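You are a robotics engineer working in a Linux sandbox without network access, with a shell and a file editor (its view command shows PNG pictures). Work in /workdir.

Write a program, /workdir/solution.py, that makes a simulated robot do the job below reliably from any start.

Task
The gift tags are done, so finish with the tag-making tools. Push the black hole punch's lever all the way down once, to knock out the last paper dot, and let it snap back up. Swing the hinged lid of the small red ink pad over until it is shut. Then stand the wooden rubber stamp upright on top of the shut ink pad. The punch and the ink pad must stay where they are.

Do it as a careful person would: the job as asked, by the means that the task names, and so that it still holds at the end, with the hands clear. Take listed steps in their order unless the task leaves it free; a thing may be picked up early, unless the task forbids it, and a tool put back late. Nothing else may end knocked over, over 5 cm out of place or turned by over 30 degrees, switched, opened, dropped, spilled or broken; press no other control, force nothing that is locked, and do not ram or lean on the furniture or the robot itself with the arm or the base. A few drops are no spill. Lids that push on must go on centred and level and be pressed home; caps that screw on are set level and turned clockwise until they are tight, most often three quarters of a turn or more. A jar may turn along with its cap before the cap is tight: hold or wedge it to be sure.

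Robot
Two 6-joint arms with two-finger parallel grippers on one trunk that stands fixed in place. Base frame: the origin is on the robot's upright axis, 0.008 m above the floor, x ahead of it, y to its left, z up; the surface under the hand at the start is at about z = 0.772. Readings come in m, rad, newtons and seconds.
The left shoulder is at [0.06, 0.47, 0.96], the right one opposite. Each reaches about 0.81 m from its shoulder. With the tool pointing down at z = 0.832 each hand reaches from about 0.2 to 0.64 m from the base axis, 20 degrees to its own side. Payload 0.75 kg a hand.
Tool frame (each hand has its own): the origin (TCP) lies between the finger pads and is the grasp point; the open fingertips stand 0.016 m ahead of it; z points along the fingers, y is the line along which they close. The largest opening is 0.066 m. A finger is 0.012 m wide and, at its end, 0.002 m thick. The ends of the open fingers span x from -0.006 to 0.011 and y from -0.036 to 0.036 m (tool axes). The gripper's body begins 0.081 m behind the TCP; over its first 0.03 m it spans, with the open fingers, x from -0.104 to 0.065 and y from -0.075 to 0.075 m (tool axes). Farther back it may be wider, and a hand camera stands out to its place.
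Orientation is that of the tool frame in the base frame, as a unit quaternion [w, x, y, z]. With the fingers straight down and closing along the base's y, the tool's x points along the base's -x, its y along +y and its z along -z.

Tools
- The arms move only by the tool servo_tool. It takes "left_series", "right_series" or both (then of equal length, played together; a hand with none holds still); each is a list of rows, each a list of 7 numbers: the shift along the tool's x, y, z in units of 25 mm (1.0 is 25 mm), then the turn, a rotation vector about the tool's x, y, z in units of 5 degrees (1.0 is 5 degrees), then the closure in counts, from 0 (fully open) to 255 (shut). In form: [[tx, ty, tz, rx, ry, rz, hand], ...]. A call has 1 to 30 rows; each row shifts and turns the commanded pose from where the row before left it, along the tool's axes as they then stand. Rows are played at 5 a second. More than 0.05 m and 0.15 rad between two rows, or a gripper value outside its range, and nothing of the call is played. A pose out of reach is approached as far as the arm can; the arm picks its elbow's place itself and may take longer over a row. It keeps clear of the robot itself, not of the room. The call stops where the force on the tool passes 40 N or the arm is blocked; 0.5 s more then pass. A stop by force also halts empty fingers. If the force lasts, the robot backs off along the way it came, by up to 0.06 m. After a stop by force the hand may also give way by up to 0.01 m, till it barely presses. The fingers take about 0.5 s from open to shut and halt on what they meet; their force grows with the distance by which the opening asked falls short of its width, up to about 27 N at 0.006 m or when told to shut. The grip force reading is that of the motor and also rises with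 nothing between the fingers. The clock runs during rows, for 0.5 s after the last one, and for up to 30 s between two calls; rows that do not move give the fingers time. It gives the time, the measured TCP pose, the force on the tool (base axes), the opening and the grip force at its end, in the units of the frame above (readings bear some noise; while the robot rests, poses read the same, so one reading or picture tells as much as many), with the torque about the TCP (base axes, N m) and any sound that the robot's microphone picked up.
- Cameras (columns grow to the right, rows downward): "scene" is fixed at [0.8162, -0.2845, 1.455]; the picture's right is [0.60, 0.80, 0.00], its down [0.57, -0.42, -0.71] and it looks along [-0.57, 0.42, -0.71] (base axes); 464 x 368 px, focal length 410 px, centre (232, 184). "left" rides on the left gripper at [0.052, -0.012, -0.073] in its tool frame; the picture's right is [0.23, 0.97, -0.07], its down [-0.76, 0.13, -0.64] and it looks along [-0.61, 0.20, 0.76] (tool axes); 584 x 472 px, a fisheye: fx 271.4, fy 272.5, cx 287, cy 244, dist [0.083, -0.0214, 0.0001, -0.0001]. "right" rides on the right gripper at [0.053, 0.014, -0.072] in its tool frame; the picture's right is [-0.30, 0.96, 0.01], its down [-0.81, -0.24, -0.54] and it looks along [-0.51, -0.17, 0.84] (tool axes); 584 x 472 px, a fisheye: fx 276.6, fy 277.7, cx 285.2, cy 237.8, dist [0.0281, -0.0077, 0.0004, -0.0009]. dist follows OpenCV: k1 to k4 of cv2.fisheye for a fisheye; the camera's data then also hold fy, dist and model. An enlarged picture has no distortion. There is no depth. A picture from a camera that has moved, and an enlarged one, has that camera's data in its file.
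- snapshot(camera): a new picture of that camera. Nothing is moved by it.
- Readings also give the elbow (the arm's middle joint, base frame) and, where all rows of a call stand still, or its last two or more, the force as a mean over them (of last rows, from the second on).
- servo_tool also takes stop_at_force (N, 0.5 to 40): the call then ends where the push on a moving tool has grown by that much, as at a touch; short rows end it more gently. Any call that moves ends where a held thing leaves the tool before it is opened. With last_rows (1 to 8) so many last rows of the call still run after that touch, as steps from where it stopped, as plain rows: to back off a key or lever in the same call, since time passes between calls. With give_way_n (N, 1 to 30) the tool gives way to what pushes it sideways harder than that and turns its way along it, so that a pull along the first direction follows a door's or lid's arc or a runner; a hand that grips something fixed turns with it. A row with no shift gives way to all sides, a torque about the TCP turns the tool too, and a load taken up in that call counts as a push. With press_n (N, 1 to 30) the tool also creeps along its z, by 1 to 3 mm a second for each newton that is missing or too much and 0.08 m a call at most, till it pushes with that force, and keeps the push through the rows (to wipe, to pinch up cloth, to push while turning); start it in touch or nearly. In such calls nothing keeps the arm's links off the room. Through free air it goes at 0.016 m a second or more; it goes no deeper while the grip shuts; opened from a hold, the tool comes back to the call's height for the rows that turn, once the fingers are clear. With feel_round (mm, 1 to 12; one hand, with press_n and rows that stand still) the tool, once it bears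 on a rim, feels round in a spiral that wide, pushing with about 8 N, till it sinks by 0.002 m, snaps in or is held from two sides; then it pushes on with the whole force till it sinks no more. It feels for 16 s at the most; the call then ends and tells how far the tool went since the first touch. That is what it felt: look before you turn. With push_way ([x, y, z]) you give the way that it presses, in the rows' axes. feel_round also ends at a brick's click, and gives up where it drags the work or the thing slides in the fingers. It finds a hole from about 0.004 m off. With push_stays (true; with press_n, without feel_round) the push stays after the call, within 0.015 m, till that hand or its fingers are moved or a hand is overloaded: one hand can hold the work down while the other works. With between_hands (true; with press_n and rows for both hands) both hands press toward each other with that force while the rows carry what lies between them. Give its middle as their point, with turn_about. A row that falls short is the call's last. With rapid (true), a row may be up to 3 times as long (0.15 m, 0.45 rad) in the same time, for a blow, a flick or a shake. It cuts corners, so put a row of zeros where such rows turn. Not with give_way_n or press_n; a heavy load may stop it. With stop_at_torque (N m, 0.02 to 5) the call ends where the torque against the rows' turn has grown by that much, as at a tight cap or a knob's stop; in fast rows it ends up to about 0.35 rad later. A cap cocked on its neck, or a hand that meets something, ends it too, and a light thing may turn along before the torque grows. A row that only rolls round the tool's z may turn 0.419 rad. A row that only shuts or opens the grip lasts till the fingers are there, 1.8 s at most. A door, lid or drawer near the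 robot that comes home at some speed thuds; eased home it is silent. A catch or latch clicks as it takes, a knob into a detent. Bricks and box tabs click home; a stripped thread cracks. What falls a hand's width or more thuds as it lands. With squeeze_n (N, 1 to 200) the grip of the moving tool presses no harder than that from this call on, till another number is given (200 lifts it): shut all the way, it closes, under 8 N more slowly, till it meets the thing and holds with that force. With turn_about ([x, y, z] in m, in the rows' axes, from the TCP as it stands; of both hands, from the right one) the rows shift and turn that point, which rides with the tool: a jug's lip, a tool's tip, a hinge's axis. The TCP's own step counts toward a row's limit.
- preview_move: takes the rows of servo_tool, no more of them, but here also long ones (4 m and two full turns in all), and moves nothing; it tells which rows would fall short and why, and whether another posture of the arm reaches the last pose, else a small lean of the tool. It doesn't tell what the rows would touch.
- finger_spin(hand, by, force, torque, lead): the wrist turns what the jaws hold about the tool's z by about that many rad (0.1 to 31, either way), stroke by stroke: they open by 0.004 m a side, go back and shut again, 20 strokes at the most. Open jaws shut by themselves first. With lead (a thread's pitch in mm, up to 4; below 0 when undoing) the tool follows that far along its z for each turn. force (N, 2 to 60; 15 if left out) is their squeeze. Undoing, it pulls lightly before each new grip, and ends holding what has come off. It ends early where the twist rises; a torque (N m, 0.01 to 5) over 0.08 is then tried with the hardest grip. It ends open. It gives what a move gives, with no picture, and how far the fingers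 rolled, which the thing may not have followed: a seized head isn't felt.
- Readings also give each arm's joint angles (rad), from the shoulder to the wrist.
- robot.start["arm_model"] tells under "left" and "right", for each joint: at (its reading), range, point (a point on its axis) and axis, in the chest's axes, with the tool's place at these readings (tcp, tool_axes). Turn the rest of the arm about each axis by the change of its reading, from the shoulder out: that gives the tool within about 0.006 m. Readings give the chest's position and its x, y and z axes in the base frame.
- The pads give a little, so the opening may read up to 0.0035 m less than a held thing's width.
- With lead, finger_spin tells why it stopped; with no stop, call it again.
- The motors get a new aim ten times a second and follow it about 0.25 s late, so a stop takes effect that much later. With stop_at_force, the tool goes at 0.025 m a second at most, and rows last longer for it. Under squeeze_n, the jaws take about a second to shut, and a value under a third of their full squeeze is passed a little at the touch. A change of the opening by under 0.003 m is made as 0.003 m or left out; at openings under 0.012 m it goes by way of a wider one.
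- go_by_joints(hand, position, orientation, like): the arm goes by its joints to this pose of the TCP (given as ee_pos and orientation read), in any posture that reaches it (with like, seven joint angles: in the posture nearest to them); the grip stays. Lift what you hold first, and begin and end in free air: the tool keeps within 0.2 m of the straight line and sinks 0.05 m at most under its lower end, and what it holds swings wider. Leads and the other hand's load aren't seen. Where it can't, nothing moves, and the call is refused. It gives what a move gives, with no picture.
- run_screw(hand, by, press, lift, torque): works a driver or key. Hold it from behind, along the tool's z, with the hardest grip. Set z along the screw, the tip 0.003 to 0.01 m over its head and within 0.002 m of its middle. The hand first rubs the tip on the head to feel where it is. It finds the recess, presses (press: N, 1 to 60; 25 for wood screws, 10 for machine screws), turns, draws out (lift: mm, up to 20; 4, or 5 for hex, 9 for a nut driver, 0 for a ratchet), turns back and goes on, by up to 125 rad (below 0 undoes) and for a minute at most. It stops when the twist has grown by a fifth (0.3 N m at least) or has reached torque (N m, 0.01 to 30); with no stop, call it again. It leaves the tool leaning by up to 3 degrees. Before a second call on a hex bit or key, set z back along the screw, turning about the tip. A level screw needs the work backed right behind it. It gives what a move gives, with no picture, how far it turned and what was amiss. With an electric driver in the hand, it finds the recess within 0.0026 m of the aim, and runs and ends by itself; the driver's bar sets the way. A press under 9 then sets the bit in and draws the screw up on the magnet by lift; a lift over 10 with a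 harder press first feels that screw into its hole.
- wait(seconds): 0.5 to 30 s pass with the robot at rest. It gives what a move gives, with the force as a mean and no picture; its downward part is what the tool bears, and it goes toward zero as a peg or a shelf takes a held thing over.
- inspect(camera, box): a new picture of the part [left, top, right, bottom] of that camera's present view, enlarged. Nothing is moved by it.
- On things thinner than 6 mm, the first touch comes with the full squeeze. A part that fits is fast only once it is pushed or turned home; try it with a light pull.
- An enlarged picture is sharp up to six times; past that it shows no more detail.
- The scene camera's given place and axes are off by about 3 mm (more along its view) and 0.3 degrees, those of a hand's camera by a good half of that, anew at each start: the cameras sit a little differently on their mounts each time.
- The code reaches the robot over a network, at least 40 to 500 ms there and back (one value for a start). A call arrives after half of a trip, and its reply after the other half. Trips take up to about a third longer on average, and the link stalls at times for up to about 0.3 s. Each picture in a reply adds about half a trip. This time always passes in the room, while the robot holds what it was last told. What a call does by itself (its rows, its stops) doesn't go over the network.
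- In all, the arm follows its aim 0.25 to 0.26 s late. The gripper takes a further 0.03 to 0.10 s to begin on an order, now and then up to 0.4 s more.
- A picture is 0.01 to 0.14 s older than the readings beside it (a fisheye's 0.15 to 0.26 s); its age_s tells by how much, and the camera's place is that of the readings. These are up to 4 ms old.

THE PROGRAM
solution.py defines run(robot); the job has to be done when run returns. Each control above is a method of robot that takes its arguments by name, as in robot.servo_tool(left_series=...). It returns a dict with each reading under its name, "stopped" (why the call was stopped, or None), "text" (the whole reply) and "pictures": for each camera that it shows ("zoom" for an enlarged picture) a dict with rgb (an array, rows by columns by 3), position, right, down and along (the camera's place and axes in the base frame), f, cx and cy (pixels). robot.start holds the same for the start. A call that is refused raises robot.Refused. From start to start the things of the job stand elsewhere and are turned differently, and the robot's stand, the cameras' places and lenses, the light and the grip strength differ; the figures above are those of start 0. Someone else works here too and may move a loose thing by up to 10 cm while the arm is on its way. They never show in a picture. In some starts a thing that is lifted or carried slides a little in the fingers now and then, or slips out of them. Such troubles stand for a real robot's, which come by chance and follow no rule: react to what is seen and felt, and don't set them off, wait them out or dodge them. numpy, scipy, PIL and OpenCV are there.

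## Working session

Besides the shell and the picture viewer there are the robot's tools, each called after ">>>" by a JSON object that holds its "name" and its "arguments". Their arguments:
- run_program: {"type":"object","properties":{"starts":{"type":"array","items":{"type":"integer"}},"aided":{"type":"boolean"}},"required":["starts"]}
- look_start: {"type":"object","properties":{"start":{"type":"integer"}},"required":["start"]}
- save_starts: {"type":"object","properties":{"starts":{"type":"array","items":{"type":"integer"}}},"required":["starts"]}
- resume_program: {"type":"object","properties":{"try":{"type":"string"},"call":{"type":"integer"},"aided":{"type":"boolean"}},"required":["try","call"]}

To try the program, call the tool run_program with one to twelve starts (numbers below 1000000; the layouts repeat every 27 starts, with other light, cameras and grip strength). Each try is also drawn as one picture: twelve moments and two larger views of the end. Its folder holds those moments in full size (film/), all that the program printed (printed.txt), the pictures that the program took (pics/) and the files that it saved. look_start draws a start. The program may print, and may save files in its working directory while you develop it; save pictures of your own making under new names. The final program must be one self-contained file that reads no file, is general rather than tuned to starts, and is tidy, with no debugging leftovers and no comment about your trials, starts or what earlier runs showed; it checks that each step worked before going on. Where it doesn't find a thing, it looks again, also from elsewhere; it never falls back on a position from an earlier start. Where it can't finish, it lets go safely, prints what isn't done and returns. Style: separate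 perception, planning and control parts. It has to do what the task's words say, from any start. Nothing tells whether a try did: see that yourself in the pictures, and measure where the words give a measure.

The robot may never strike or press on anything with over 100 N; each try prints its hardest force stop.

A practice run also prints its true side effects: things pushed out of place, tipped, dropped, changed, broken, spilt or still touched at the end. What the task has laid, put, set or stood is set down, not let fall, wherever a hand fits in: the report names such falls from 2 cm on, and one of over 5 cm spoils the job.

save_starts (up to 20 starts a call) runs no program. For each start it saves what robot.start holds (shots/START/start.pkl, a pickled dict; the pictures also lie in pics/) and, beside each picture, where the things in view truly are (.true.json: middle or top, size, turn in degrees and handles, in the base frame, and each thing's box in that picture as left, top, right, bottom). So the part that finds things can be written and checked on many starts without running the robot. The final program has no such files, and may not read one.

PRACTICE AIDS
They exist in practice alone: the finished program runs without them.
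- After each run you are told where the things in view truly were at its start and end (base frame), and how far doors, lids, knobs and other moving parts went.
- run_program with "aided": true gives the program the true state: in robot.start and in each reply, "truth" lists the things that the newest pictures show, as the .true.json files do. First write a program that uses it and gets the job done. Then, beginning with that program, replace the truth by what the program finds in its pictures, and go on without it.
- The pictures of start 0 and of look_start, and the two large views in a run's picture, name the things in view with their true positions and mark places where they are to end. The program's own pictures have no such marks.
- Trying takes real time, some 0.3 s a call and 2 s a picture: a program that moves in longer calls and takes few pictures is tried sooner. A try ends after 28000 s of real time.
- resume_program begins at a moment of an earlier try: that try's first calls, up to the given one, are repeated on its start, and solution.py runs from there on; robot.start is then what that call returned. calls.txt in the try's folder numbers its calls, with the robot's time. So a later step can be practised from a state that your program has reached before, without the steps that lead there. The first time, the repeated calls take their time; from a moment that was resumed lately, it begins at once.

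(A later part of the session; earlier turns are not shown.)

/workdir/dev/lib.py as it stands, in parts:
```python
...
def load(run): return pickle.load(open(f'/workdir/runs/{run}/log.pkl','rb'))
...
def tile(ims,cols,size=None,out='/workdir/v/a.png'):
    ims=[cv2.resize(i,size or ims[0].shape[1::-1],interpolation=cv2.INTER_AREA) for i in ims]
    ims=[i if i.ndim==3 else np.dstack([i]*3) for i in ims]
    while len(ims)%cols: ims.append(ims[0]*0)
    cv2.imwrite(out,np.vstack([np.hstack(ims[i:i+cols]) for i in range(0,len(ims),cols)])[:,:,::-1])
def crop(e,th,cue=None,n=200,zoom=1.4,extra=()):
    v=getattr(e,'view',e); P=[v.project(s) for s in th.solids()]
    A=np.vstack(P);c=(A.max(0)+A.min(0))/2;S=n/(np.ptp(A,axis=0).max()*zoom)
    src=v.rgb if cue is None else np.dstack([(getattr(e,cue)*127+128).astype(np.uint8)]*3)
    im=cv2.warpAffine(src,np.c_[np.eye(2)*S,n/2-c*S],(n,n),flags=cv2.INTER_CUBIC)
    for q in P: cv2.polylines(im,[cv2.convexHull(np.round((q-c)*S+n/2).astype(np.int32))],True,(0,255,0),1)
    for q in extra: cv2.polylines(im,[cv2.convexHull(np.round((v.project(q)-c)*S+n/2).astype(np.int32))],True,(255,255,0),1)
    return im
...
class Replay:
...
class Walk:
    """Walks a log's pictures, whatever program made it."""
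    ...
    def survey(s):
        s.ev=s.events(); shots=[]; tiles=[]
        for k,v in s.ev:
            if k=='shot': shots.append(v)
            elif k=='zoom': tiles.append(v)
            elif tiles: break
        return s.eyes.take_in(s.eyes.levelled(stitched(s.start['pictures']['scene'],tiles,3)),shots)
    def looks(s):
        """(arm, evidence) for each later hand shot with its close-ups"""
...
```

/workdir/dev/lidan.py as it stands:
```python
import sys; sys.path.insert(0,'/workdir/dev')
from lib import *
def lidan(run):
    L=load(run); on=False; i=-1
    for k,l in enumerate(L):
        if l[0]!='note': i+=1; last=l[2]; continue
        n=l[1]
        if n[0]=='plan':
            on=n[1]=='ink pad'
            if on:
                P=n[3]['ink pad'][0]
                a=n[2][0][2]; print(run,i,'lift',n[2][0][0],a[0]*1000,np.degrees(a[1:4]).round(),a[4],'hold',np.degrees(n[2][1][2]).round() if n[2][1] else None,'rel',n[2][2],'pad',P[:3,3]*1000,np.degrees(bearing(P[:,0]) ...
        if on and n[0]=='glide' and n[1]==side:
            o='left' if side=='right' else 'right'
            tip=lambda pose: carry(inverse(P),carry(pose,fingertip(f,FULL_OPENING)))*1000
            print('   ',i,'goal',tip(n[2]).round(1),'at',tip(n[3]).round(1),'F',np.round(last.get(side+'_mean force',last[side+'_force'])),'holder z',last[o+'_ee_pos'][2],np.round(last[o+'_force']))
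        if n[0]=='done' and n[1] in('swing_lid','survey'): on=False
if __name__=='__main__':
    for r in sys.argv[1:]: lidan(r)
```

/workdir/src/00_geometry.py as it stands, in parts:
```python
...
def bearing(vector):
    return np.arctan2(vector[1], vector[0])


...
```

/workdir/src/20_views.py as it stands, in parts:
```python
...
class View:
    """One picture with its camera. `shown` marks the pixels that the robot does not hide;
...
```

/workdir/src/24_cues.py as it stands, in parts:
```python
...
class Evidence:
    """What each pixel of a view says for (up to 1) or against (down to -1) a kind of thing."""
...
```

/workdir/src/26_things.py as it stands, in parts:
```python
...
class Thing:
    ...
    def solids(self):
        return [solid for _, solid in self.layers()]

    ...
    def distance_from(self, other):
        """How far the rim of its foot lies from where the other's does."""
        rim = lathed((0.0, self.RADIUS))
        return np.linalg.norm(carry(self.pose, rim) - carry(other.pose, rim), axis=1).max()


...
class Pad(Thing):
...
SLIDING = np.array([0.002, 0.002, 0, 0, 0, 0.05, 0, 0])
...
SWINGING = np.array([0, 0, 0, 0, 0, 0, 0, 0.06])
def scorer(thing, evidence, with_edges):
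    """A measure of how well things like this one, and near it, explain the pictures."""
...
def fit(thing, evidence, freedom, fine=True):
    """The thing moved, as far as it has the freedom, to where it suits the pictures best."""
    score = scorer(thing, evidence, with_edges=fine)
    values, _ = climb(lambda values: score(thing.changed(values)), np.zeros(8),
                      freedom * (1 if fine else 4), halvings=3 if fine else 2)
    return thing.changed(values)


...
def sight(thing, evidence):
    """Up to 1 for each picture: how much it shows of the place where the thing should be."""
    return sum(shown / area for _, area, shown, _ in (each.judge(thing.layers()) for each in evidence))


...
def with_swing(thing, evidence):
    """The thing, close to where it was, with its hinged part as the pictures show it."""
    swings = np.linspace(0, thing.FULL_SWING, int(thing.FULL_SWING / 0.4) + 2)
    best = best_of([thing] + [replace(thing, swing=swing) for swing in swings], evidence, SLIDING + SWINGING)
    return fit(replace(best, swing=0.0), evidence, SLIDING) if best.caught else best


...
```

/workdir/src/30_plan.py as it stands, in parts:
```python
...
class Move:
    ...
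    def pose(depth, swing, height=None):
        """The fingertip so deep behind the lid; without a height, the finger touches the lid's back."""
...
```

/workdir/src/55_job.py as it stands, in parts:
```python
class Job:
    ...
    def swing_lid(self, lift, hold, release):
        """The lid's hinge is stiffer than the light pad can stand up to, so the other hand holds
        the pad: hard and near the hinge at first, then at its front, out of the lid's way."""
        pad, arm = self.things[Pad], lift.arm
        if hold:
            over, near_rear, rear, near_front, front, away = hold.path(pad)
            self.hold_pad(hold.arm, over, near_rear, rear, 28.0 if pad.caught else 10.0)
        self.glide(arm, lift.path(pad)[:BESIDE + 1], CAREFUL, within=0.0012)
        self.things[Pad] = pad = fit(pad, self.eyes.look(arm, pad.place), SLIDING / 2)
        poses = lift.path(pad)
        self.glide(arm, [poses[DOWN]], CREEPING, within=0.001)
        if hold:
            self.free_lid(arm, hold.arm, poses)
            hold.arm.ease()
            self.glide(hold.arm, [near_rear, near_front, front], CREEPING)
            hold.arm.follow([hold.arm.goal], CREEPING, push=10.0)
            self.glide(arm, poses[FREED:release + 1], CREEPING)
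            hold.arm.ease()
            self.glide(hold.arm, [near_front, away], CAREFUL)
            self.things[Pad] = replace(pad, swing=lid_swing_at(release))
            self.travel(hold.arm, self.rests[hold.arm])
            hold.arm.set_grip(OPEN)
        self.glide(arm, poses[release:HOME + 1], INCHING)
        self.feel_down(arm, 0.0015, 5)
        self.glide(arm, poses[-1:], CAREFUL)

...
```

```bash
cd /workdir && cat > dev/notes.py <<'E'
import sys; sys.path.insert(0,'/workdir/dev')
from lib import *
i=-1
for l in load(sys.argv[1]):
    if l[0]!='note': i+=1
    elif l[1][0] in('done','plan'):
        n=l[1]; T=n[-1]
        print(i,n[0],n[1],*[f"| {k[-5:]} {np.round(v[0][:3,3]*1000,1)} {np.degrees(bearing(v[0][:,0])):.0f} sw{np.degrees(v[2]):.0f} tilt{np.degrees(np.arccos(min(1,v[0][2,2]))):.0f}" for k,v in T.items()])
        if n[0]=='plan' and 'stamp' in n[1]:
            g=n[2][0][2][0]; print('     grip',n[2][0][:2],'lean %.0f'%np.degrees(np.arccos(-g[2,2])),'goal',n[2][1][:3,3]*1000,np.degrees(bearing(n[2][1][:,0])).round())
E
python dev/notes.py 021_start20; python dev/tl.py 021_start20 88 200; python dev/lidan.py 021_start11;  python dev/notes.py 021_start11
```

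```text
28 done survey | punch [496.2 195.  792.9] -123 sw0 tilt0 | k pad [461.   29.8 792.9] 118 sw0 tilt0 | stamp [ 454.  -206.5  792.9] -35 sw0 tilt0
32 plan hole punch | punch [494.7 193.3 792.9] -122 sw0 tilt0 | k pad [461.   29.8 792.9] 118 sw0 tilt0 | stamp [ 454.  -206.5  792.9] -35 sw0 tilt0
41 done press_lever | punch [494.7 193.3 792.9] -122 sw0 tilt0 | k pad [461.   29.8 792.9] 118 sw0 tilt0 | stamp [ 454.  -206.5  792.9] -35 sw0 tilt0
49 plan ink pad | punch [494.7 193.3 792.9] -122 sw0 tilt0 | k pad [461.   30.3 792.9] 117 sw0 tilt0 | stamp [ 454.  -206.5  792.9] -35 sw0 tilt0
86 done swing_lid | punch [494.7 193.3 792.9] -122 sw0 tilt0 | k pad [461.4  30.3 792.9] 118 sw121 tilt0 | stamp [ 454.  -206.5  792.9] -35 sw0 tilt0
88 done shut_lid | punch [494.7 193.3 792.9] -122 sw0 tilt0 | k pad [455.9  19.3 792.9] -149 sw180 tilt0 | stamp [ 454.  -206.5  792.9] -35 sw0 tilt0
93 plan rubber stamp | punch [494.7 193.3 792.9] -122 sw0 tilt0 | k pad [455.9  19.3 792.9] -149 sw180 tilt0 | stamp [ 454.2 -206.2  792.9] -35 sw0 tilt0
     grip ('right', np.float64(-0.35)) lean 20 goal [455.88  19.25 811.93] 31.0
111 done move_stamp | punch [494.7 193.3 792.9] -122 sw0 tilt0 | k pad [455.9  19.3 792.9] -149 sw180 tilt0 | stamp [457.4  18.  811.9] 29 sw0 tilt0

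88 inspect scene   fix 147
== shut_lid
89 t199 r n30 z916.9 F[14 13 -3] w66 
90 t200 r n3 z916.2 F[13 13 -3] w66    short [ 1.15  1.58 -0.03] push 0
91 snapshot right
92 inspect scene   fix 324
93 inspect scene
== plan rubber stamp [('right', np.float64(-0.35))]
94 t206 r n12 z852.7 F[4 4 6] w66    short [0.09 1.08 1.24] push 0
95 t207 r n4 z852.0 F[-12 -11   1] w66    short [0.49 2.28 1.94] push 0
96 t209 r n4 z855.8 F[ 0 -1 -7] w66    short [ 0.39  0.28 -1.86] push 0
97 t210 r n4 z854.1 F[-12 -10   1] w66    short [ 0.39 -0.32 -0.16] push 0
98 t211 r n3 z853.8 F[-12 -10   1] w25 
99 t218 r n30 z885.6 F[-13 -18  -1] w25 
100 t222 r n19 z884.5 F[-18 -25  -3] w25    short [-0.01  0.49 -0.02] push 0
101 snapshot right
102 inspect scene   fix 237
103 t226 r n6 z875.8 F[-18 -26  -2] w25    short [-0.54  0.56  0.68] push 0
104 t227 r n5 z868.5 F[6 6 6] w25    short [-0.11  1.09  0.97] push 0
105 t229 r n4 z866.9 F[6 7 6] w25    short [-0.64  0.8   0.06] push 0
106 t230 r n4 z866.5 F[10 12  9] w25    short [-1.07 -0.09 -2.04] push 0
107 t232 r n4 z866.8 F[19 27 -1] w25    short [ 0.5  1.1 -0.3] push 0
108 t233 r n3 z866.5 F[ 2  4 -6] w66 
109 t236 r n11 z933.1 F[-1 -1 -9] w66    short [-1.29  1.23 -1.96] push 0
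110 snapshot right
111 inspect scene   fix 424
== move_stamp
112 t241 r n19 z1038.6 F[8 9 5] w66    short [ 0.5 -0.9  1.4] push 0
113 inspect scene
021_start11 46 lift left [ 0. 83.  0.] [-90.   0.  58.] 1 hold [82. 52.  0.] rel 12 pad [354.25 -18.25 781.62] 15.0 swing 0
    57 goal [ 0.  91.  10.5] at [ 0.9 90.7 10. ] F [-8.  8.  6.] holder z 0.812 [-8. -9. 24.]
    62 goal [ 0.1 89.3  2.5] at [-0.1 88.6  3.2] F [-6.  5.  7.] holder z 0.812 [ -9. -10.  25.]
    63 goal [ 0.1 60.7 37.6] at [-0.4 60.7 38.5] F [  1.   2. -10.] holder z 0.812 [-9. -9. 24.]
    66 goal [ 0.2 94.5 88.7] at [-0.8 95.1 87.9] F [ 8. -9. -9.] holder z 0.812 [-8. -9. 25.]
021_start11 97 lift left [ 0. 83.  0.] [-90.   0.  58.] 1 hold [83. 52. 90.] rel 12 pad [354.   -17.5  781.62] 13.5 swing 57
    108 goal [ 0.  78.6 62.5] at [-0.5 78.7 62.8] F [  8. -10.  -9.] holder z 0.8056 [-10.  -8.  12.]
    115 goal [-4.2 77.5 54.5] at [-4.2 77.  54.9] F [-5.  8.  4.] holder z 0.8056 [-10.  -7.  12.]
    116 goal [-3.1 55.6 43.8] at [-2.8 55.6 43.9] F [-6. 11.  5.] holder z 0.8056 [-10.  -8.  13.]
    122 goal [-0.9 11.9 51.3] at [-0.6 12.2 52.8] F [-6. 12.  4.] holder z 0.8054 [-10.  -8.  13.]
    128 goal [  0.4 -12.9  22.4] at [  2.3 -13.1  25.6] F [-4.  8.  7.] holder z 1.0383 [7. 5. 1.]
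    129 goal [  0.4 -12.9  20.9] at [  2.4 -13.   24.6] F [-5.  8.  7.] holder z 1.0383 [7. 6. 1.]
    130 goal [  0.4 -12.9  19.4] at [  2.4 -13.   22.9] F [-4.  8.  7.] holder z 1.0383 [8. 5. 1.]
    131 goal [  0.4 -12.9  17.9] at [  2.6 -13.1  21.1] F [-5.  6.  7.] holder z 1.0383 [7. 6. 2.]
    132 goal [  0.4 -12.9  16.4] at [  0.6 -13.   19. ] F [-8. 11.  7.] holder z 1.0383 [6. 7. 1.]
    133 goal [  0.4 -12.9  14.9] at [  0.9 -14.   18.7] F [-7. 11.  9.] holder z 1.0383 [6. 6. 2.]
    134 goal [  0.4 -12.9  92.4] at [  2.1 -14.3  95.7] F [ 3. -1. -9.] holder z 1.0383 [6. 7. 1.]
26 done survey | punch [418.5 262.5 781.6] -118 sw0 tilt0 | k pad [354.  -18.  781.6] 15 sw0 tilt0 | stamp [440.8 -40.  781.6] 88 sw0 tilt0
30 plan hole punch | punch [417.8 262.2 781.6] -118 sw0 tilt0 | k pad [354.  -18.  781.6] 15 sw0 tilt0 | stamp [440.8 -40.  781.6] 88 sw0 tilt0
40 done press_lever | punch [417.8 262.2 781.6] -118 sw0 tilt0 | k pad [354.  -18.  781.6] 15 sw0 tilt0 | stamp [440.8 -40.  781.6] 88 sw0 tilt0
46 plan ink pad | punch [417.8 262.2 781.6] -118 sw0 tilt0 | k pad [354.2 -18.2 781.6] 15 sw0 tilt0 | stamp [440.8 -40.  781.6] 88 sw0 tilt0
93 done survey | punch [417.8 262.8 781.6] -117 sw0 tilt0 | k pad [354.  -18.  781.6] 14 sw57 tilt0 | stamp [440.8 -40.2 781.6] 88 sw0 tilt0
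97 plan ink pad | punch [417.8 262.8 781.6] -117 sw0 tilt0 | k pad [354.  -17.5 781.6] 14 sw57 tilt0 | stamp [440.8 -40.2 781.6] 88 sw0 tilt0
134 done swing_lid | punch [417.8 262.8 781.6] -117 sw0 tilt0 | k pad [354.  -18.5 781.6] 16 sw121 tilt0 | stamp [440.8 -40.2 781.6] 88 sw0 tilt0
136 done shut_lid | punch [417.8 262.8 781.6] -117 sw0 tilt0 | k pad [354.7 -20.  781.6] 16 sw180 tilt0 | stamp [440.8 -40.2 781.6] 88 sw0 tilt0
141 plan rubber stamp | punch [417.8 262.8 781.6] -117 sw0 tilt0 | k pad [354.7 -20.  781.6] 16 sw180 tilt0 | stamp [440.8 -40.2 781.6] 89 sw0 tilt0
     grip ('right', np.float64(-0.21)) lean 5 goal [354.75 -20.   800.62] 16.0
157 done move_stamp | punch [417.8 262.8 781.6] -117 sw0 tilt0 | k pad [354.7 -20.  781.6] 16 sw180 tilt0 | stamp [356.7 -23.  800.6] 18 sw0 tilt0
```

View /workdir/runs/021_start20/film.png

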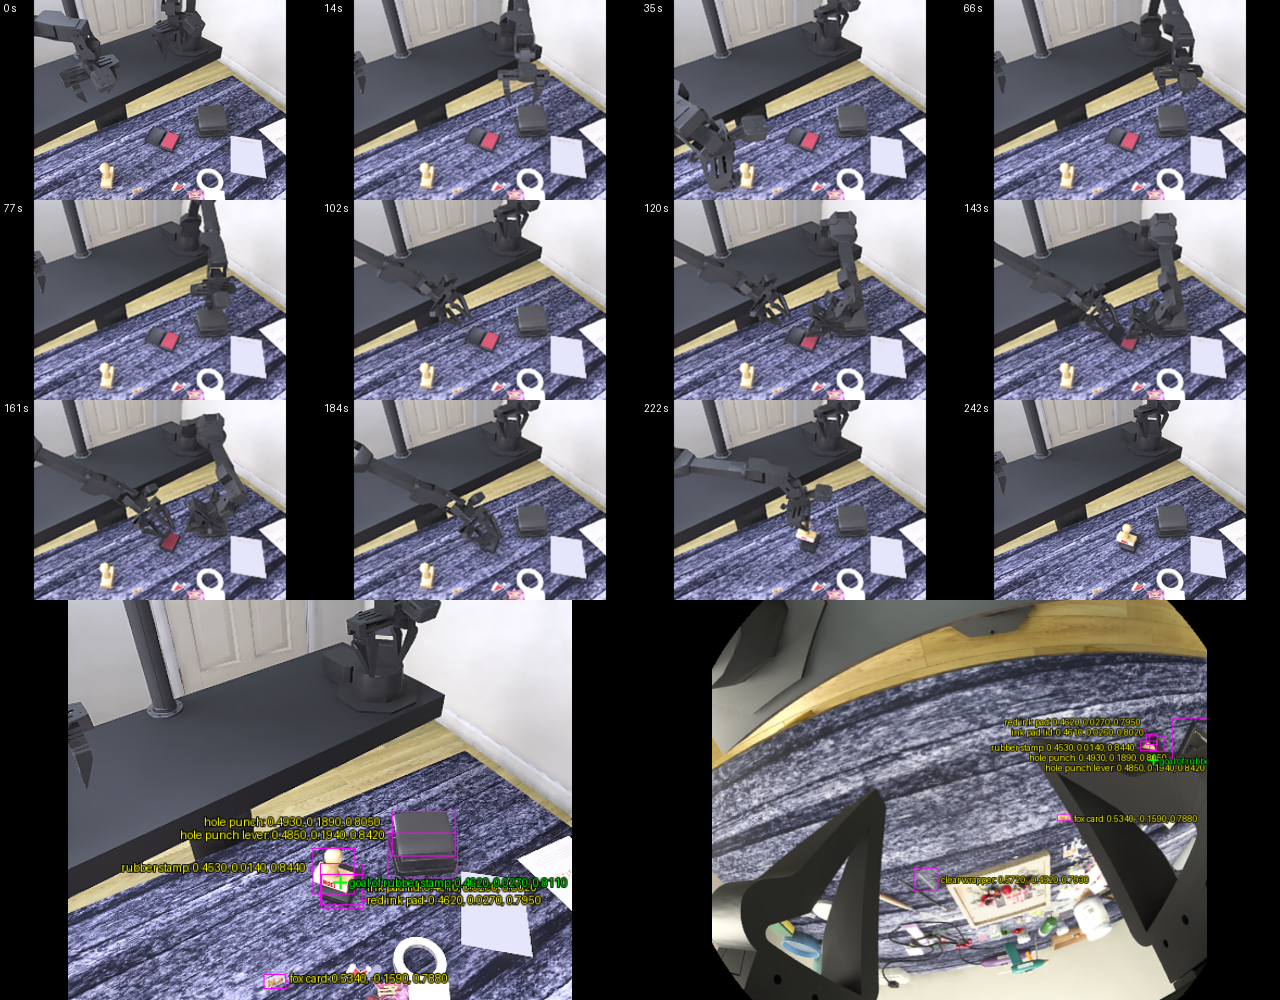

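```bash
cd /workdir && cat src/24_cues.py && cat > dev/an19.py <<'E'
import sys; sys.path.insert(0,'/workdir/dev')
from lib import *
ims=[]
for run,call,sw in (('021_start20',88,np.pi),('021_start11',65,0.85)):
    w=Walk(run); w.survey()
    for arm,ev in w.looks():
        if w.i==call+1:
            P=[n for n in w.notes if n[0]=='plan' and n[1]=='ink pad'][-1][3]['ink pad']
            pad=Pad(P[0],swing=sw); a=with_swing(pad,ev); b=fit(pad,ev,SLIDING+SWINGING)
            sc=scorer(pad,ev,True); print(run,[(t.place*1000,np.degrees(bearing(t.pose[:,0])),np.degrees(t.swing),sc(t),[scorer(pad,[e],True)(t) for e in ev]) for t in(a,b)])
            for e in ev:
                ims+=[crop(e,b,None,300,2.2,a.solids()),crop(e,b,'black',300,2.2,a.solids())]
            break
tile(ims,4)
E
python dev/an19.py
```

```text
# ======================================================================================
# Perception: the things
# ======================================================================================

class Evidence:
    """What each pixel of a view says for (up to 1) or against (down to -1) a kind of thing."""

    def __init__(self, view, table):
        self.view, self.table = view, table
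        cover, over_table = table.cover(view)
        self.telling = view.shown * over_table
        self.cover = self.graded(cover)

    def graded(self, values):
        return (np.clip(values, -1, 1) * self.telling).astype(np.float32)

    @cached_property
    def colour(self):
        """Red over green, red over blue, and brightness, as logarithms against the table's."""
        logs = np.log(blur(self.view.rgb.astype(np.float32), 0.6) + 12)
        green, tints = logs[..., 1], logs[..., :1] - logs[..., 1:]
        bare = self.cover < -0.5
        if bare.sum() < 500:
            bare[:] = True
        table = np.column_stack([green[bare], tints[bare]])[::5]
        shades = np.array([np.median(part, axis=0) for part in np.array_split(table[table[:, 0].argsort()], 10)])[4:]
        return [tints[..., i] - np.interp(green, shades[:, 0], shades[:, i + 1]) for i in (0, 1)] + [green - shades[0, 0]]

    @cached_property
    def red(self):
        over_green, over_blue, _ = self.colour
        return self.graded((np.minimum(over_green, over_blue + 0.1) - 0.42) / 0.1)

    @cached_property
    def wood(self):
        over_green, over_blue, brightness = self.colour
        least = np.interp(self.view.exposed[..., 0], [60, 170, 245], [0.30, 0.22, 0.07])
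        least += 0.3 * np.clip(0.1 - brightness, 0, 0.6)
        warm = np.clip(np.minimum((over_blue / least - 1) / 0.3, (0.55 - over_green) / 0.1), -1, 1)
        glaring = np.where(self.view.exposed.min(axis=2) > 200, 0.5 * self.cover, -1)
        return self.graded(np.maximum(warm, glaring))

    @cached_property
    def black(self):
        over_green, over_blue, brightness = self.colour
        return self.graded(np.minimum.reduce([self.cover, (0.75 - brightness) / 0.2, (0.4 - over_green) / 0.1,
                                              (0.65 - over_blue) / 0.1]))

    @cached_property
    def edges(self):
        """The squares and product of the picture's slopes, against those round about."""
        logs = blur(np.log(self.view.rgb.astype(np.float32) + 20), 0.8)
        across, down = (cv2.Sobel(logs, cv2.CV_32F, *order, scale=0.125) for order in ((1, 0), (0, 1)))
        tensor = np.dstack([(a * b).mean(axis=2) for a, b in ((across, across), (across, down), (down, down))])
        usual = blur(tensor[..., 0] + tensor[..., 2], 4) + 0.012 ** 2
        return tensor * (self.view.shown / usual)[..., None]

    def judge(self, layers, with_edges=False):
        """Paint (cue, solid) layers into the view, one over the other. Gives the cues' sum
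        over them, their area, the part of it that is shown, and how well they lie on edges."""
        outlines = [cv2.convexHull(self.view.project(solid).astype(np.float32))[:, 0] for _, solid in layers]
        corners = np.vstack(outlines)
        size = np.array(self.view.shown.shape[::-1])
        low = np.clip(corners.min(axis=0) - 3, 0, size).astype(int)
        high = np.clip(corners.max(axis=0) + 4, 0, size).astype(int)
        if np.any(high <= low) or np.ptp(corners) > 4000:
            return 0.0, 1.0, 0.0, 0.0
        window = np.s_[low[1]:high[1], low[0]:high[0]]
        cues = sorted({cue for cue, _ in layers})
        painted = np.zeros((high - low)[::-1], np.uint8)
        for (cue, _), outline in zip(layers, outlines):
            cv2.fillConvexPoly(painted, np.round((outline - low) * 16).astype(np.int32), 1 + cues.index(cue), shift=4)
        total = sum(float(getattr(self, cue)[window][painted == 1 + i].sum()) for i, cue in enumerate(cues))
        area = max(cv2.countNonZero(painted), 1, *map(cv2.contourArea, outlines))
        shown = cv2.countNonZero(painted * self.telling[window])
        return total, area, shown, self.outline_support(outlines, painted, low) if with_edges else 0.0

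    def outline_support(self, outlines, painted, low):
        starts = np.vstack(outlines)
        sides = np.vstack([np.roll(outline, -1, axis=0) for outline in outlines]) - starts
        lengths = np.linalg.norm(sides, axis=1) + 1e-6
        ends = np.cumsum(lengths)
        stations = (np.arange(400) + 0.5) * ends[-1] / 400
        side = np.searchsorted(ends, stations)
        along = (sides / lengths[:, None])[side]
        pixels = (starts[side] + along * (stations - ends[side] + lengths[side])[:, None])[None]
        borders = cv2.morphologyEx(painted, cv2.MORPH_GRADIENT, np.ones((3, 3), np.uint8))
        outer = sample(borders, pixels - low)[0] > 0
        xx, xy, yy = sample(self.edges, pixels)[0].T
        lengthwise = np.abs(xx * along[:, 0] ** 2 + 2 * xy * along[:, 0] * along[:, 1] + yy * along[:, 1] ** 2)
        support = np.clip(np.sqrt(np.abs(xx + yy - lengthwise)) - 1.5 * np.sqrt(lengthwise), -0.2, 2.5)
        return float(support[outer].sum() / max(outer.sum(), 1))


021_start20 [(array([462.  ,  31.5 , 792.93]), np.float64(120.97712103811021), np.float64(180.0), np.float64(0.8117608122151381), [np.float64(0.6914265159442539), np.float64(0.9320951084860223)]), (array([462.  ,  31.5 , 792.93]), np.float64(120.97712103811021), np.float64(180.0), np.float64(0.8117608122151381), [np.float64(0.6914265159442539), np.float64(0.9320951084860223)])]
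021_start11 [(array([354.25, -18.  , 781.62]), np.float64(14.979928938907943), np.float64(48.27169423977186), np.float64(0.4518191537567178), [np.float64(0.7531248812132104), np.float64(0.15051342630022507)]), (array([354.25, -18.  , 781.62]), np.float64(14.979928938907943), np.float64(48.27169423977186), np.float64(0.4518191537567178), [np.float64(0.7531248812132104), np.float64(0.15051342630022507)])]
```

View /workdir/v/a.png

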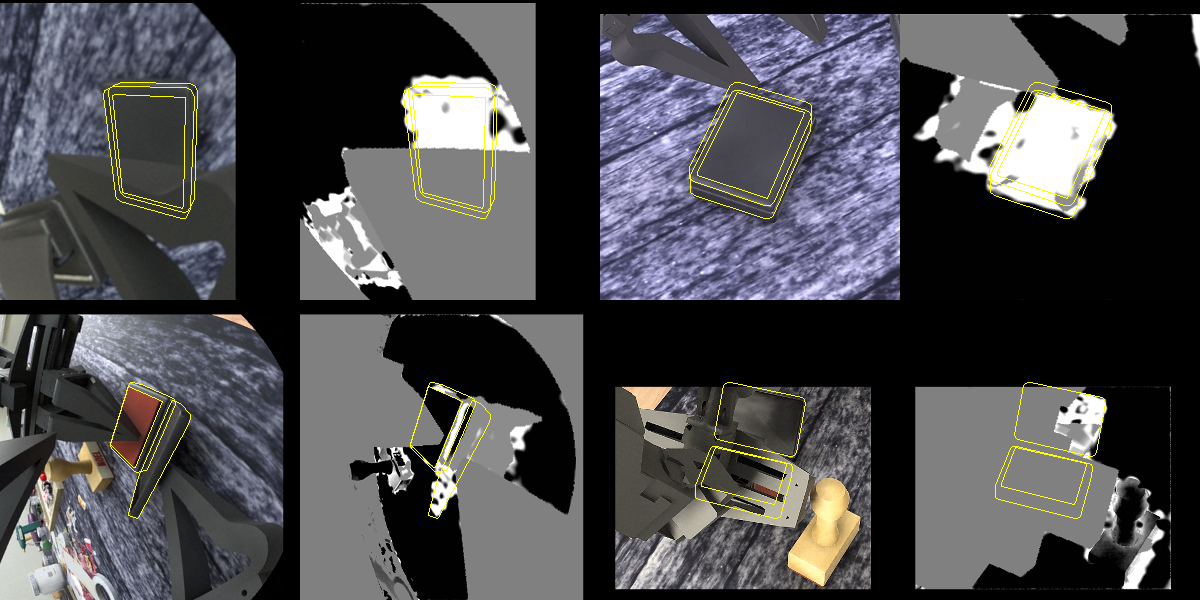

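```bash
cd /workdir && cat src/20_views.py
```

```text
# ======================================================================================
# Perception: cameras, the table map, and where the hands truly are
# ======================================================================================

def blur(image, sigma):
    return cv2.GaussianBlur(image, (0, 0), sigma)


def sample(image, pixels):
    """The image's values at these pixel positions; zero outside it."""
    return cv2.remap(image, pixels.astype(np.float32), None, cv2.INTER_LINEAR)


def log_grey(rgb):
    return np.log(cv2.cvtColor(rgb, cv2.COLOR_RGB2GRAY).astype(np.float32) + 20)


class View:
    """One picture with its camera. `shown` marks the pixels that the robot does not hide;
    `exposed` holds their values from before any evening out of the brightness."""

    def __init__(self, picture):
        self.rgb = np.ascontiguousarray(picture["rgb"], np.uint8)
        self.exposed = self.rgb.copy()
        self.focal = np.array([picture["f"], picture.get("fy", picture["f"])])
        self.centre = np.array([picture["cx"], picture["cy"]]) - 0.5
        self.lens = np.array(picture["dist"]) if picture.get("model") == "fisheye" else None
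        axes = np.array([picture["right"], picture["down"], picture["along"]]).T
        self.pose = frame(turn(turn_vector(axes)), picture["position"])
        self.shown = np.ones(self.rgb.shape[:2], np.uint8)
        if self.lens is not None:
            self.shown[np.linalg.norm(self.pixels() - self.centre, axis=-1) > self.shown.shape[1] / 2] = 0

    def bent(self, angle):
        """The fisheye's picture radius, in focal lengths, of a ray at this angle from its axis."""
        square = np.minimum(angle, 1.5) ** 2
        k1, k2, k3, k4 = self.lens
        return angle * (1 + square * (k1 + square * (k2 + square * (k3 + square * k4))))

    def project(self, points, pose=None):
        pose = self.pose if pose is None else pose
        seen = (points - pose[:3, 3]) @ pose[:3, :3]
        if self.lens is None:
            gain = 1 / np.maximum(seen[..., 2], 0.02)
        else:
            radius = np.hypot(seen[..., 0], seen[..., 1]) + 1e-12
            gain = self.bent(np.arctan2(radius, seen[..., 2])) / radius
        return self.centre + self.focal * seen[..., :2] * gain[..., None]

    def pixels(self):
        return np.moveaxis(np.indices(self.shown.shape)[::-1], 0, -1)

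    def on_plane(self, pixels, height):
        """Where the rays of these pixels meet a level plane; far away if they do not."""
        flat = (pixels - self.centre) / self.focal
        ahead = np.ones(flat.shape[:-1])
        if self.lens is not None:
            angles = np.linspace(0, 1.5, 200)
            radius = np.linalg.norm(flat, axis=-1) + 1e-9
            ahead = radius / np.tan(np.interp(radius, self.bent(angles), angles))
        rays = np.concatenate([flat, ahead[..., None]], axis=-1) @ self.pose[:3, :3].T
        return self.pose[:3, 3] + rays * ((height - self.pose[2, 3]) / np.minimum(rays[..., 2:], -1e-3))

    def hide(self, solids, margin=0):
        for solid in solids:
            outline = cv2.convexHull(np.round(self.project(solid)).astype(np.int32))
            cv2.fillConvexPoly(self.shown, outline, 0)
            if margin:
                cv2.polylines(self.shown, [outline], True, 0, 2 * margin)

    def flattened(self, cells):
        """The picture laid onto a grid of points, and which of them it shows."""
        pixels = self.project(cells)
        return sample(self.rgb, pixels), sample(self.shown * np.uint8(255), pixels) == 255


def stitched(picture, tiles, zoom):
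    """One enlarged view of a pinhole picture's whole field, from enlarged parts of it."""
    lens = {key: zoom * picture[key] for key in ("f", "fy", "cx", "cy") if key in picture}
    whole = View({**picture, **lens, "rgb": cv2.resize(View(picture).rgb, None, fx=zoom, fy=zoom)})
    points = carry(whole.pose, np.dstack([(whole.pixels() - whole.centre) / whole.focal, whole.shown]))
    parts = [tile.flattened(points) for tile in tiles]
    exposures = np.array([np.median((image[seen] + 1.0) / (whole.rgb[seen] + 1.0)) for image, seen in parts])
    whole.shown[:] = 0
    for (image, seen), exposure in zip(parts, exposures / exposures.min()):
        whole.rgb[seen], whole.exposed[seen], whole.shown[seen] = image[seen] / exposure, image[seen], 1
    return whole


def grain(rgb, valid):
    """A picture's fine pattern, at even contrast."""
    weight = valid.astype(np.float32)
    grey = log_grey(rgb) * weight
    fine, coarse = (blur(grey, sigma) / (blur(weight, sigma) + 1e-6) for sigma in (1, 3))
    band = (fine - coarse) * weight
    return band / np.sqrt(blur(band * band, 4) + 0.015 ** 2)


def agreement(first, second, sigma):
    """Near 1 where two patterns are locally alike, near 0 where they differ or are blank."""
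    return 2 * blur(first * second, sigma) / (blur(first ** 2 + second ** 2, sigma) + 0.2)


def match_patches(first, valid, second, half, reach, stride, least):
    """Rows of (row, column) in the first pattern and (row, column) of its like in the second."""
    usable = cv2.erode(valid.astype(np.uint8), np.ones((2 * half - 3,) * 2, np.uint8))
    padded = cv2.copyMakeBorder(second, reach, reach, reach, reach, cv2.BORDER_CONSTANT, value=0)
    matches = []
    for i in range(half, first.shape[0] - half, stride):
        for j in range(half, first.shape[1] - half, stride):
            patch = first[i - half:i + half + 1, j - half:j + half + 1]
            if not usable[i, j] or patch.std() < 0.4:
                continue
            window = padded[i - half:i + half + 1 + 2 * reach, j - half:j + half + 1 + 2 * reach]
            likeness = cv2.matchTemplate(window, patch, cv2.TM_CCOEFF_NORMED)
            _, peak, _, (b, a) = cv2.minMaxLoc(likeness)
            if peak > least and 0 < a < 2 * reach and 0 < b < 2 * reach:
                before = np.array([likeness[a - 1, b], likeness[a, b - 1]])
                after = np.array([likeness[a + 1, b], likeness[a, b + 1]])
                between = 0.5 * (before - after) / (before + after - 2 * peak - 1e-6)
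                matches.append([i, j, *(between + [i + a - reach, j + b - reach])])
    return np.array(matches).reshape(-1, 4)


class TableMap:
    """The table top seen from above, in 1 mm cells. Its axes are the base's as the
    scene camera has them, and all places of things and hands are given in them."""

    CORNER, CELL, SHAPE = np.array([0.20, -0.48]), 0.001, (560, 940)

    def __init__(self, height, scene_view):
        self.height = height
        self.cells = self.places(np.moveaxis(np.indices(self.SHAPE), 0, -1))
        self.grain, self.known = self.pattern(scene_view)
        self.votes, self.summed, self.extent = np.zeros((3,) + self.SHAPE, np.float32)

    def places(self, indices):
        flat = self.CORNER + self.CELL * indices
        return np.concatenate([flat, np.full(flat.shape[:-1] + (1,), self.height)], axis=-1)

    def pattern(self, view):
        """The grain that a picture shows on the table, and where it shows any."""
        image, seen = view.flattened(self.cells)
        if view.lens is not None:
            away = self.cells - view.pose[:3, 3]
            seen &= np.einsum("ijk,ijk->ij", away, away) < 0.8 * (view.pose[2, 3] - self.height)
        return grain(image, seen), seen

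    def merge(self, views):
        """Keep the grain on which pictures from different places agree: the bare table's."""
        layers = [self.pattern(view)[0] for view in views]
        for first, second in itertools.combinations(layers, 2):
            votes = np.maximum(agreement(first, second, 4) - 0.55, 0)
            self.votes += votes
            self.summed += votes * (first + second) / 2
        self.known = cv2.morphologyEx((self.votes > 0).astype(np.uint8), cv2.MORPH_OPEN, np.ones((7, 7))) > 0
        self.grain = self.summed / (self.votes + 1e-6) * self.known
        wide = cv2.morphologyEx(self.known.astype(np.uint8), cv2.MORPH_OPEN, np.ones((31, 31)), borderValue=0)
        if wide.any():
            cv2.fillConvexPoly(self.extent, cv2.convexHull(cv2.findNonZero(wide)), 1)

    def bare_spots(self):
        """Places with bare table all round them."""
        roomy = cv2.blur(self.known.astype(np.float32), (81, 81), borderType=cv2.BORDER_CONSTANT) > 0.93
        return self.cells[::30, ::30][roomy[::30, ::30]]

    def cover(self, view):
        """For each pixel: -1 where it shows bare table, 1 where something hides the table;
        and whether it has the table behind it at all."""
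        pattern, seen = self.pattern(view)
        foreign = np.clip((0.38 - agreement(pattern, self.grain, 2.5)) / 0.15, -1, 1)
        busy = cv2.morphologyEx(blur(pattern ** 2, 2.5), cv2.MORPH_OPEN, np.ones((11, 11)))
        foreign = np.where(self.known, foreign, np.clip((0.4 - busy) / 0.2, 0.1, 1)) * seen
        indices = (view.on_plane(view.pixels(), self.height)[..., :2] - self.CORNER) / self.CELL
        both = sample(np.dstack([foreign, self.extent]).astype(np.float32), np.clip(indices[..., ::-1], -9, 9999))
        return both[..., 0], both[..., 1] > 0.5

    def locate(self, view):
        """Correct a hand view's pose by the table's grain. Gives the matched pixels and
        places, or None, with the pose as it was, where too little of the table is seen."""
        guess = view.pose
        for rough in (True, False, False):
            pattern, seen = self.pattern(view)
            seen &= self.known
            if rough:
                matches = 2 * match_patches(cv2.pyrDown(pattern), seen[::2, ::2], cv2.pyrDown(self.grain),
                                            half=10, reach=26, stride=8, least=0.42)
            else:
                matches = match_patches(pattern, seen, self.grain, half=12, reach=5, stride=13, least=0.55)
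            if len(matches) >= 12:
                _, agreeing = cv2.findHomography(matches[:, :2], matches[:, 2:], cv2.RANSAC, 3.0 if rough else 1.2)
                matches = matches[agreeing.ravel() > 0]
            if len(matches) < (12 if rough else 25):
                if rough:
                    continue
                view.pose = guess
                return None
            pixels, places = view.project(self.places(matches[:, :2])), self.places(matches[:, 2:])
            view.pose = resect(view, pixels, places)[0]
        return pixels, places


def resect(view, pixels, places):
    """The camera pose that best shows these places at these pixels, and what is left over."""
    fit = least_squares(lambda twist: (view.project(places, nudged(view.pose, twist)) - pixels).ravel(),
                        np.zeros(6), loss="soft_l1", f_scale=0.5, x_scale=0.01)
    return nudged(view.pose, fit.x), fit.fun


def finger_outline():
    """Short steps along the outline that the open fingers' ends show to their own camera."""
    corners = np.array([[0.0135, 0.0468, -0.010], [0.0088, 0.0338, 0.016], [0.0088, 0.033, 0.016],
                        [-0.0013, 0.033, 0.016], [-0.014, 0.0365, -0.020]])
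    shares = np.linspace(0.08, 0.92, 16)[:, None, None] + np.array([0.0, 0.01])[:, None]
    steps = []
    for sign, first in itertools.product((1, -1), (0, 2, 3)):
        start, end = (corners[first:first + 2] * [1, sign, 1])[::sign]
        steps.append(start + (end - start) * shares)
    return np.concatenate(steps)


def true_mount(views, mount):
    """A hand camera's pose on its tool, corrected by where its pictures show the fingertips."""
    steps = finger_outline()
    along = np.diff(views[0].project(steps, mount), axis=1)[:, 0]
    inward = along[:, ::-1] * [1, -1] / np.linalg.norm(along, axis=1, keepdims=True)
    greys = [blur(log_grey(view.rgb), 0.6) for view in views]

    def sharpness(shifts):
        pixels = views[0].project(steps[None, :, 0] - shifts[:, None], mount)
        total = 0
        for grey in greys:
            outside, edge, inside = (sample(grey, pixels + depth * inward) for depth in (-1.3, 1.3, 5))
            total += np.tanh(np.abs(outside - edge) / 0.3) - 0.3 * np.tanh(np.abs(edge - inside) / 0.3)
        return total.mean(axis=1)

    shifts = block(*[np.linspace(-0.006, 0.006, 21)] * 3)
    best, _ = climb(lambda shift: sharpness(shift[None])[0], shifts[np.argmax(sharpness(shifts))], [0.0003] * 3, 2)
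    return shifted(mount, best)
```

```bash
cd /workdir && cat > dev/grab.py <<'E'
"""Replays runs with their own program and keeps the inputs of with_swing for the pad."""
import sys,os,pickle; sys.path.insert(0,'/workdir/dev')
import lib
from lib import *
def pack(e):
    return dict(view=dict(e.view.__dict__),telling=e.telling,cover=e.cover)
def grab(run):
    out=f'/workdir/dev/sw/{run}.pkl'
    if os.path.exists(out): return
    src=open(f'/workdir/runs/{run}/solution.py').read().split('\ndef _wrap')[0]
    import types; m=types.ModuleType('m'+run); sys.modules[m.__name__]=m; g=m.__dict__; exec(src,g); old=g['with_swing']; got=[]; R=Replay(run)
    def ws(t,ev):
        r=old(t,ev)
        if t.NAME=='ink pad' and len(ev)<3: got.append(dict(call=R.i,who=sys._getframe(1).f_code.co_name,start=(t.pose,t.size,t.swing),res=(r.pose,r.size,r.swing),ev=[pack(e) for e in ev]))
        return r
    g['with_swing']=ws
    try: g['run'](R)
    except (StopIteration,RuntimeError) as e: print(run,e)
    pickle.dump(got,open(out,'wb'))
if __name__=='__main__':
    from multiprocessing import Pool
    os.makedirs('/workdir/dev/sw',exist_ok=True)
    Pool(2).map(grab,[r for r in sorted(os.listdir('/workdir/runs')) if r[:3] in sys.argv[1:]],1)
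E
export OMP_NUM_THREADS=1 OPENBLAS_NUM_THREADS=1; time timeout 570 python dev/grab.py 021 016 013 012 | sort | uniq -c; ls dev/sw
```

```text
     23 Done: the punch was pressed once, and the stamp stands on the shut ink pad.
      1 Not done: shutting the ink pad; standing the stamp on the ink pad.
      1 Trouble: the finger has slipped off the lid.
      3 Trouble: the lid does not come out of its catch.
      3 Trouble: the lid is still open.
012_start0.pkl
012_start1.pkl
012_start2.pkl
013_start10.pkl
013_start3.pkl
013_start4.pkl
013_start5.pkl
013_start6.pkl
013_start7.pkl
013_start8.pkl
013_start9.pkl
016_start13.pkl
016_start18.pkl
016_start19.pkl
016_start20.pkl
016_start21.pkl
016_start53.pkl
016_start80.pkl
021_start11.pkl
021_start12.pkl
021_start14.pkl
021_start16.pkl
021_start17.pkl
021_start20.pkl
real	7m12.472s
user	13m46.999s
sys	0m8.210s
```

```bash
cd /workdir && cat > dev/an20.py <<'E'
import sys,os; sys.path.insert(0,'/workdir/dev')
from lib import *
def unpack(d):
    e=Evidence.__new__(Evidence); e.view=View.__new__(View); e.view.__dict__.update(d['view']); e.view.__dict__.setdefault('exposed',e.view.rgb); e.telling=d['telling']; e.cover=d['cover']; return e
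def cases(who):
    for f in sorted(os.listdir('/workdir/dev/sw')):
        for c in pickle.load(open('/workdir/dev/sw/'+f,'rb')):
            if c['who']==who: yield f[:-4],c['call'],Pad(*c['start']),Pad(*c['res']),[unpack(d) for d in c['ev']]
if __name__=='__main__':
    for run,call,a,r,ev in cases('shut_lid'):
        sc=scorer(a,ev,True); f=fit(a,ev,SLIDING); g=fit(fit(a,ev,SLIDING,False),ev,SLIDING)
        print(run,call,*['| d%.0f sw%.0f s%.2f'%(t.distance_from(a)*1000,np.degrees(t.swing),sc(t)) for t in(r,f,g)],'sight %.1f'%sight(a,ev))
    for run,call,a,r,ev in cases('free_lid'):
        sc=scorer(a,ev,True)
        print(run,call,'%.0f d%.0f %.2f'%(np.degrees(r.swing),r.distance_from(a)*1000,sc(r)),np.array([sc(replace(a,swing=s)) for s in np.radians(np.arange(0,71,5))]))
E
python dev/an20.py
```

```text
012_start0 76 | d2 sw180 s0.87 | d2 sw180 s0.87 | d4 sw180 s0.80 sight 1.8
012_start1 74 | d1 sw180 s1.07 | d1 sw180 s1.07 | d1 sw180 s1.07 sight 2.0
012_start2 69 | d2 sw180 s0.96 | d2 sw180 s0.96 | d4 sw180 s0.90 sight 2.0
013_start10 74 | d2 sw180 s0.79 | d3 sw180 s0.77 | d2 sw180 s0.79 sight 1.8
013_start3 77 | d4 sw5 s1.30 | d3 sw180 s-0.35 | d116 sw180 s0.59 sight 2.0
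013_start4 74 | d3 sw180 s0.91 | d3 sw180 s0.91 | d2 sw180 s0.84 sight 1.9
013_start5 75 | d2 sw180 s0.57 | d2 sw180 s0.57 | d2 sw180 s0.57 sight 1.4
013_start6 78 | d1 sw180 s0.56 | d1 sw180 s0.56 | d8 sw180 s0.55 sight 1.6
013_start7 89 | d2 sw24 s1.15 | d1 sw180 s-0.29 | d62 sw180 s0.40 sight 1.8
013_start7 151 | d2 sw180 s0.76 | d2 sw180 s0.76 | d2 sw180 s0.76 sight 1.8
013_start8 79 | d11 sw180 s0.79 | d5 sw180 s0.74 | d11 sw180 s0.79 sight 1.6
013_start9 79 | d5 sw180 s0.80 | d5 sw180 s0.80 | d5 sw180 s0.80 sight 2.0
016_start13 88 | d6 sw180 s0.98 | d6 sw180 s0.98 | d7 sw180 s0.94 sight 2.0
016_start18 87 | d1 sw180 s1.05 | d1 sw180 s1.05 | d6 sw180 s0.89 sight 2.0
016_start19 107 | d2 sw179 s0.79 | d1 sw180 s0.77 | d1 sw180 s0.77 sight 1.6
016_start20 83 | d18 sw0 s1.48 | d34 sw180 s0.77 | d34 sw180 s0.76 sight 1.8
016_start20 147 | d23 sw180 s0.71 | d22 sw180 s0.74 | d23 sw180 s0.71 sight 1.6
016_start21 86 | d4 sw180 s0.94 | d4 sw180 s0.94 | d4 sw180 s0.94 sight 2.0
016_start53 91 | d5 sw179 s0.72 | d5 sw180 s0.71 | d5 sw180 s0.71 sight 1.9
016_start80 83 | d20 sw180 s0.85 | d9 sw180 s0.58 | d20 sw180 s0.85 sight 1.8
021_start11 136 | d2 sw180 s0.91 | d2 sw180 s0.91 | d2 sw180 s0.91 sight 1.8
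021_start12 83 | d3 sw179 s0.81 | d4 sw180 s0.79 | d4 sw180 s0.79 sight 1.9
021_start14 85 | d4 sw180 s0.72 | d4 sw180 s0.72 | d4 sw180 s0.72 sight 1.5
021_start16 88 | d4 sw179 s0.79 | d4 sw180 s0.79 | d4 sw180 s0.79 sight 1.5
021_start17 84 | d2 sw180 s0.97 | d2 sw180 s0.97 | d2 sw180 s0.97 sight 1.8
021_start20 88 | d50 sw180 s0.83 | d3 sw180 s0.81 | d4 sw180 s0.79 sight 1.5
016_start13 72 39 d3 0.47 [0.25 0.26 0.26 0.28 0.29 0.3  0.32 0.35 0.35 0.3  0.24 0.19 0.16 0.09 0.09]
016_start18 71 43 d4 0.35 [0.14 0.13 0.12 0.12 0.11 0.11 0.12 0.14 0.18 0.24 0.16 0.1  0.08 0.06 0.04]
016_start19 90 52 d0 0.77 [0.57 0.6  0.61 0.61 0.6  0.62 0.63 0.64 0.65 0.7  0.71 0.66 0.62 0.6  0.54]
016_start20 66 27 d11 0.87 [0.25 0.25 0.26 0.27 0.28 0.31 0.37 0.36 0.27 0.39 0.38 0.25 0.24 0.22 0.17]
016_start20 131 45 d1 0.76 [0.58 0.6  0.61 0.61 0.63 0.65 0.66 0.66 0.68 0.72 0.63 0.54 0.49 0.47 0.43]
016_start21 70 43 d1 0.31 [0.23 0.22 0.21 0.23 0.21 0.21 0.22 0.23 0.26 0.25 0.23 0.2  0.13 0.1  0.12]
016_start53 76 49 d0 0.85 [0.67 0.69 0.7  0.72 0.72 0.74 0.73 0.75 0.77 0.77 0.82 0.81 0.74 0.69 0.64]
016_start80 68 45 d1 0.71 [0.51 0.52 0.54 0.55 0.55 0.55 0.57 0.58 0.61 0.67 0.67 0.6  0.57 0.51 0.49]
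021_start11 65 0 d3 0.26 [0.24 0.26 0.26 0.28 0.29 0.27 0.28 0.3  0.3  0.34 0.31 0.28 0.17 0.12 0.07]
021_start11 118 57 d1 0.82 [0.3  0.32 0.34 0.36 0.4  0.47 0.48 0.49 0.52 0.58 0.64 0.74 0.75 0.54 0.39]
021_start12 69 45 d0 0.50 [0.36 0.36 0.37 0.37 0.38 0.37 0.38 0.39 0.4  0.49 0.47 0.35 0.21 0.16 0.11]
021_start14 69 47 d1 0.76 [0.55 0.55 0.56 0.57 0.58 0.6  0.61 0.62 0.63 0.72 0.67 0.6  0.56 0.51 0.45]
021_start16 71 42 d1 0.53 [0.4  0.41 0.41 0.4  0.41 0.41 0.42 0.44 0.45 0.42 0.34 0.3  0.25 0.23 0.19]
021_start17 68 54 d1 0.68 [0.41 0.43 0.44 0.44 0.45 0.46 0.46 0.46 0.47 0.51 0.54 0.54 0.43 0.33 0.25]
021_start20 71 45 d1 0.69 [0.52 0.53 0.53 0.54 0.55 0.56 0.57 0.58 0.6  0.63 0.56 0.47 0.39 0.37 0.35]
```

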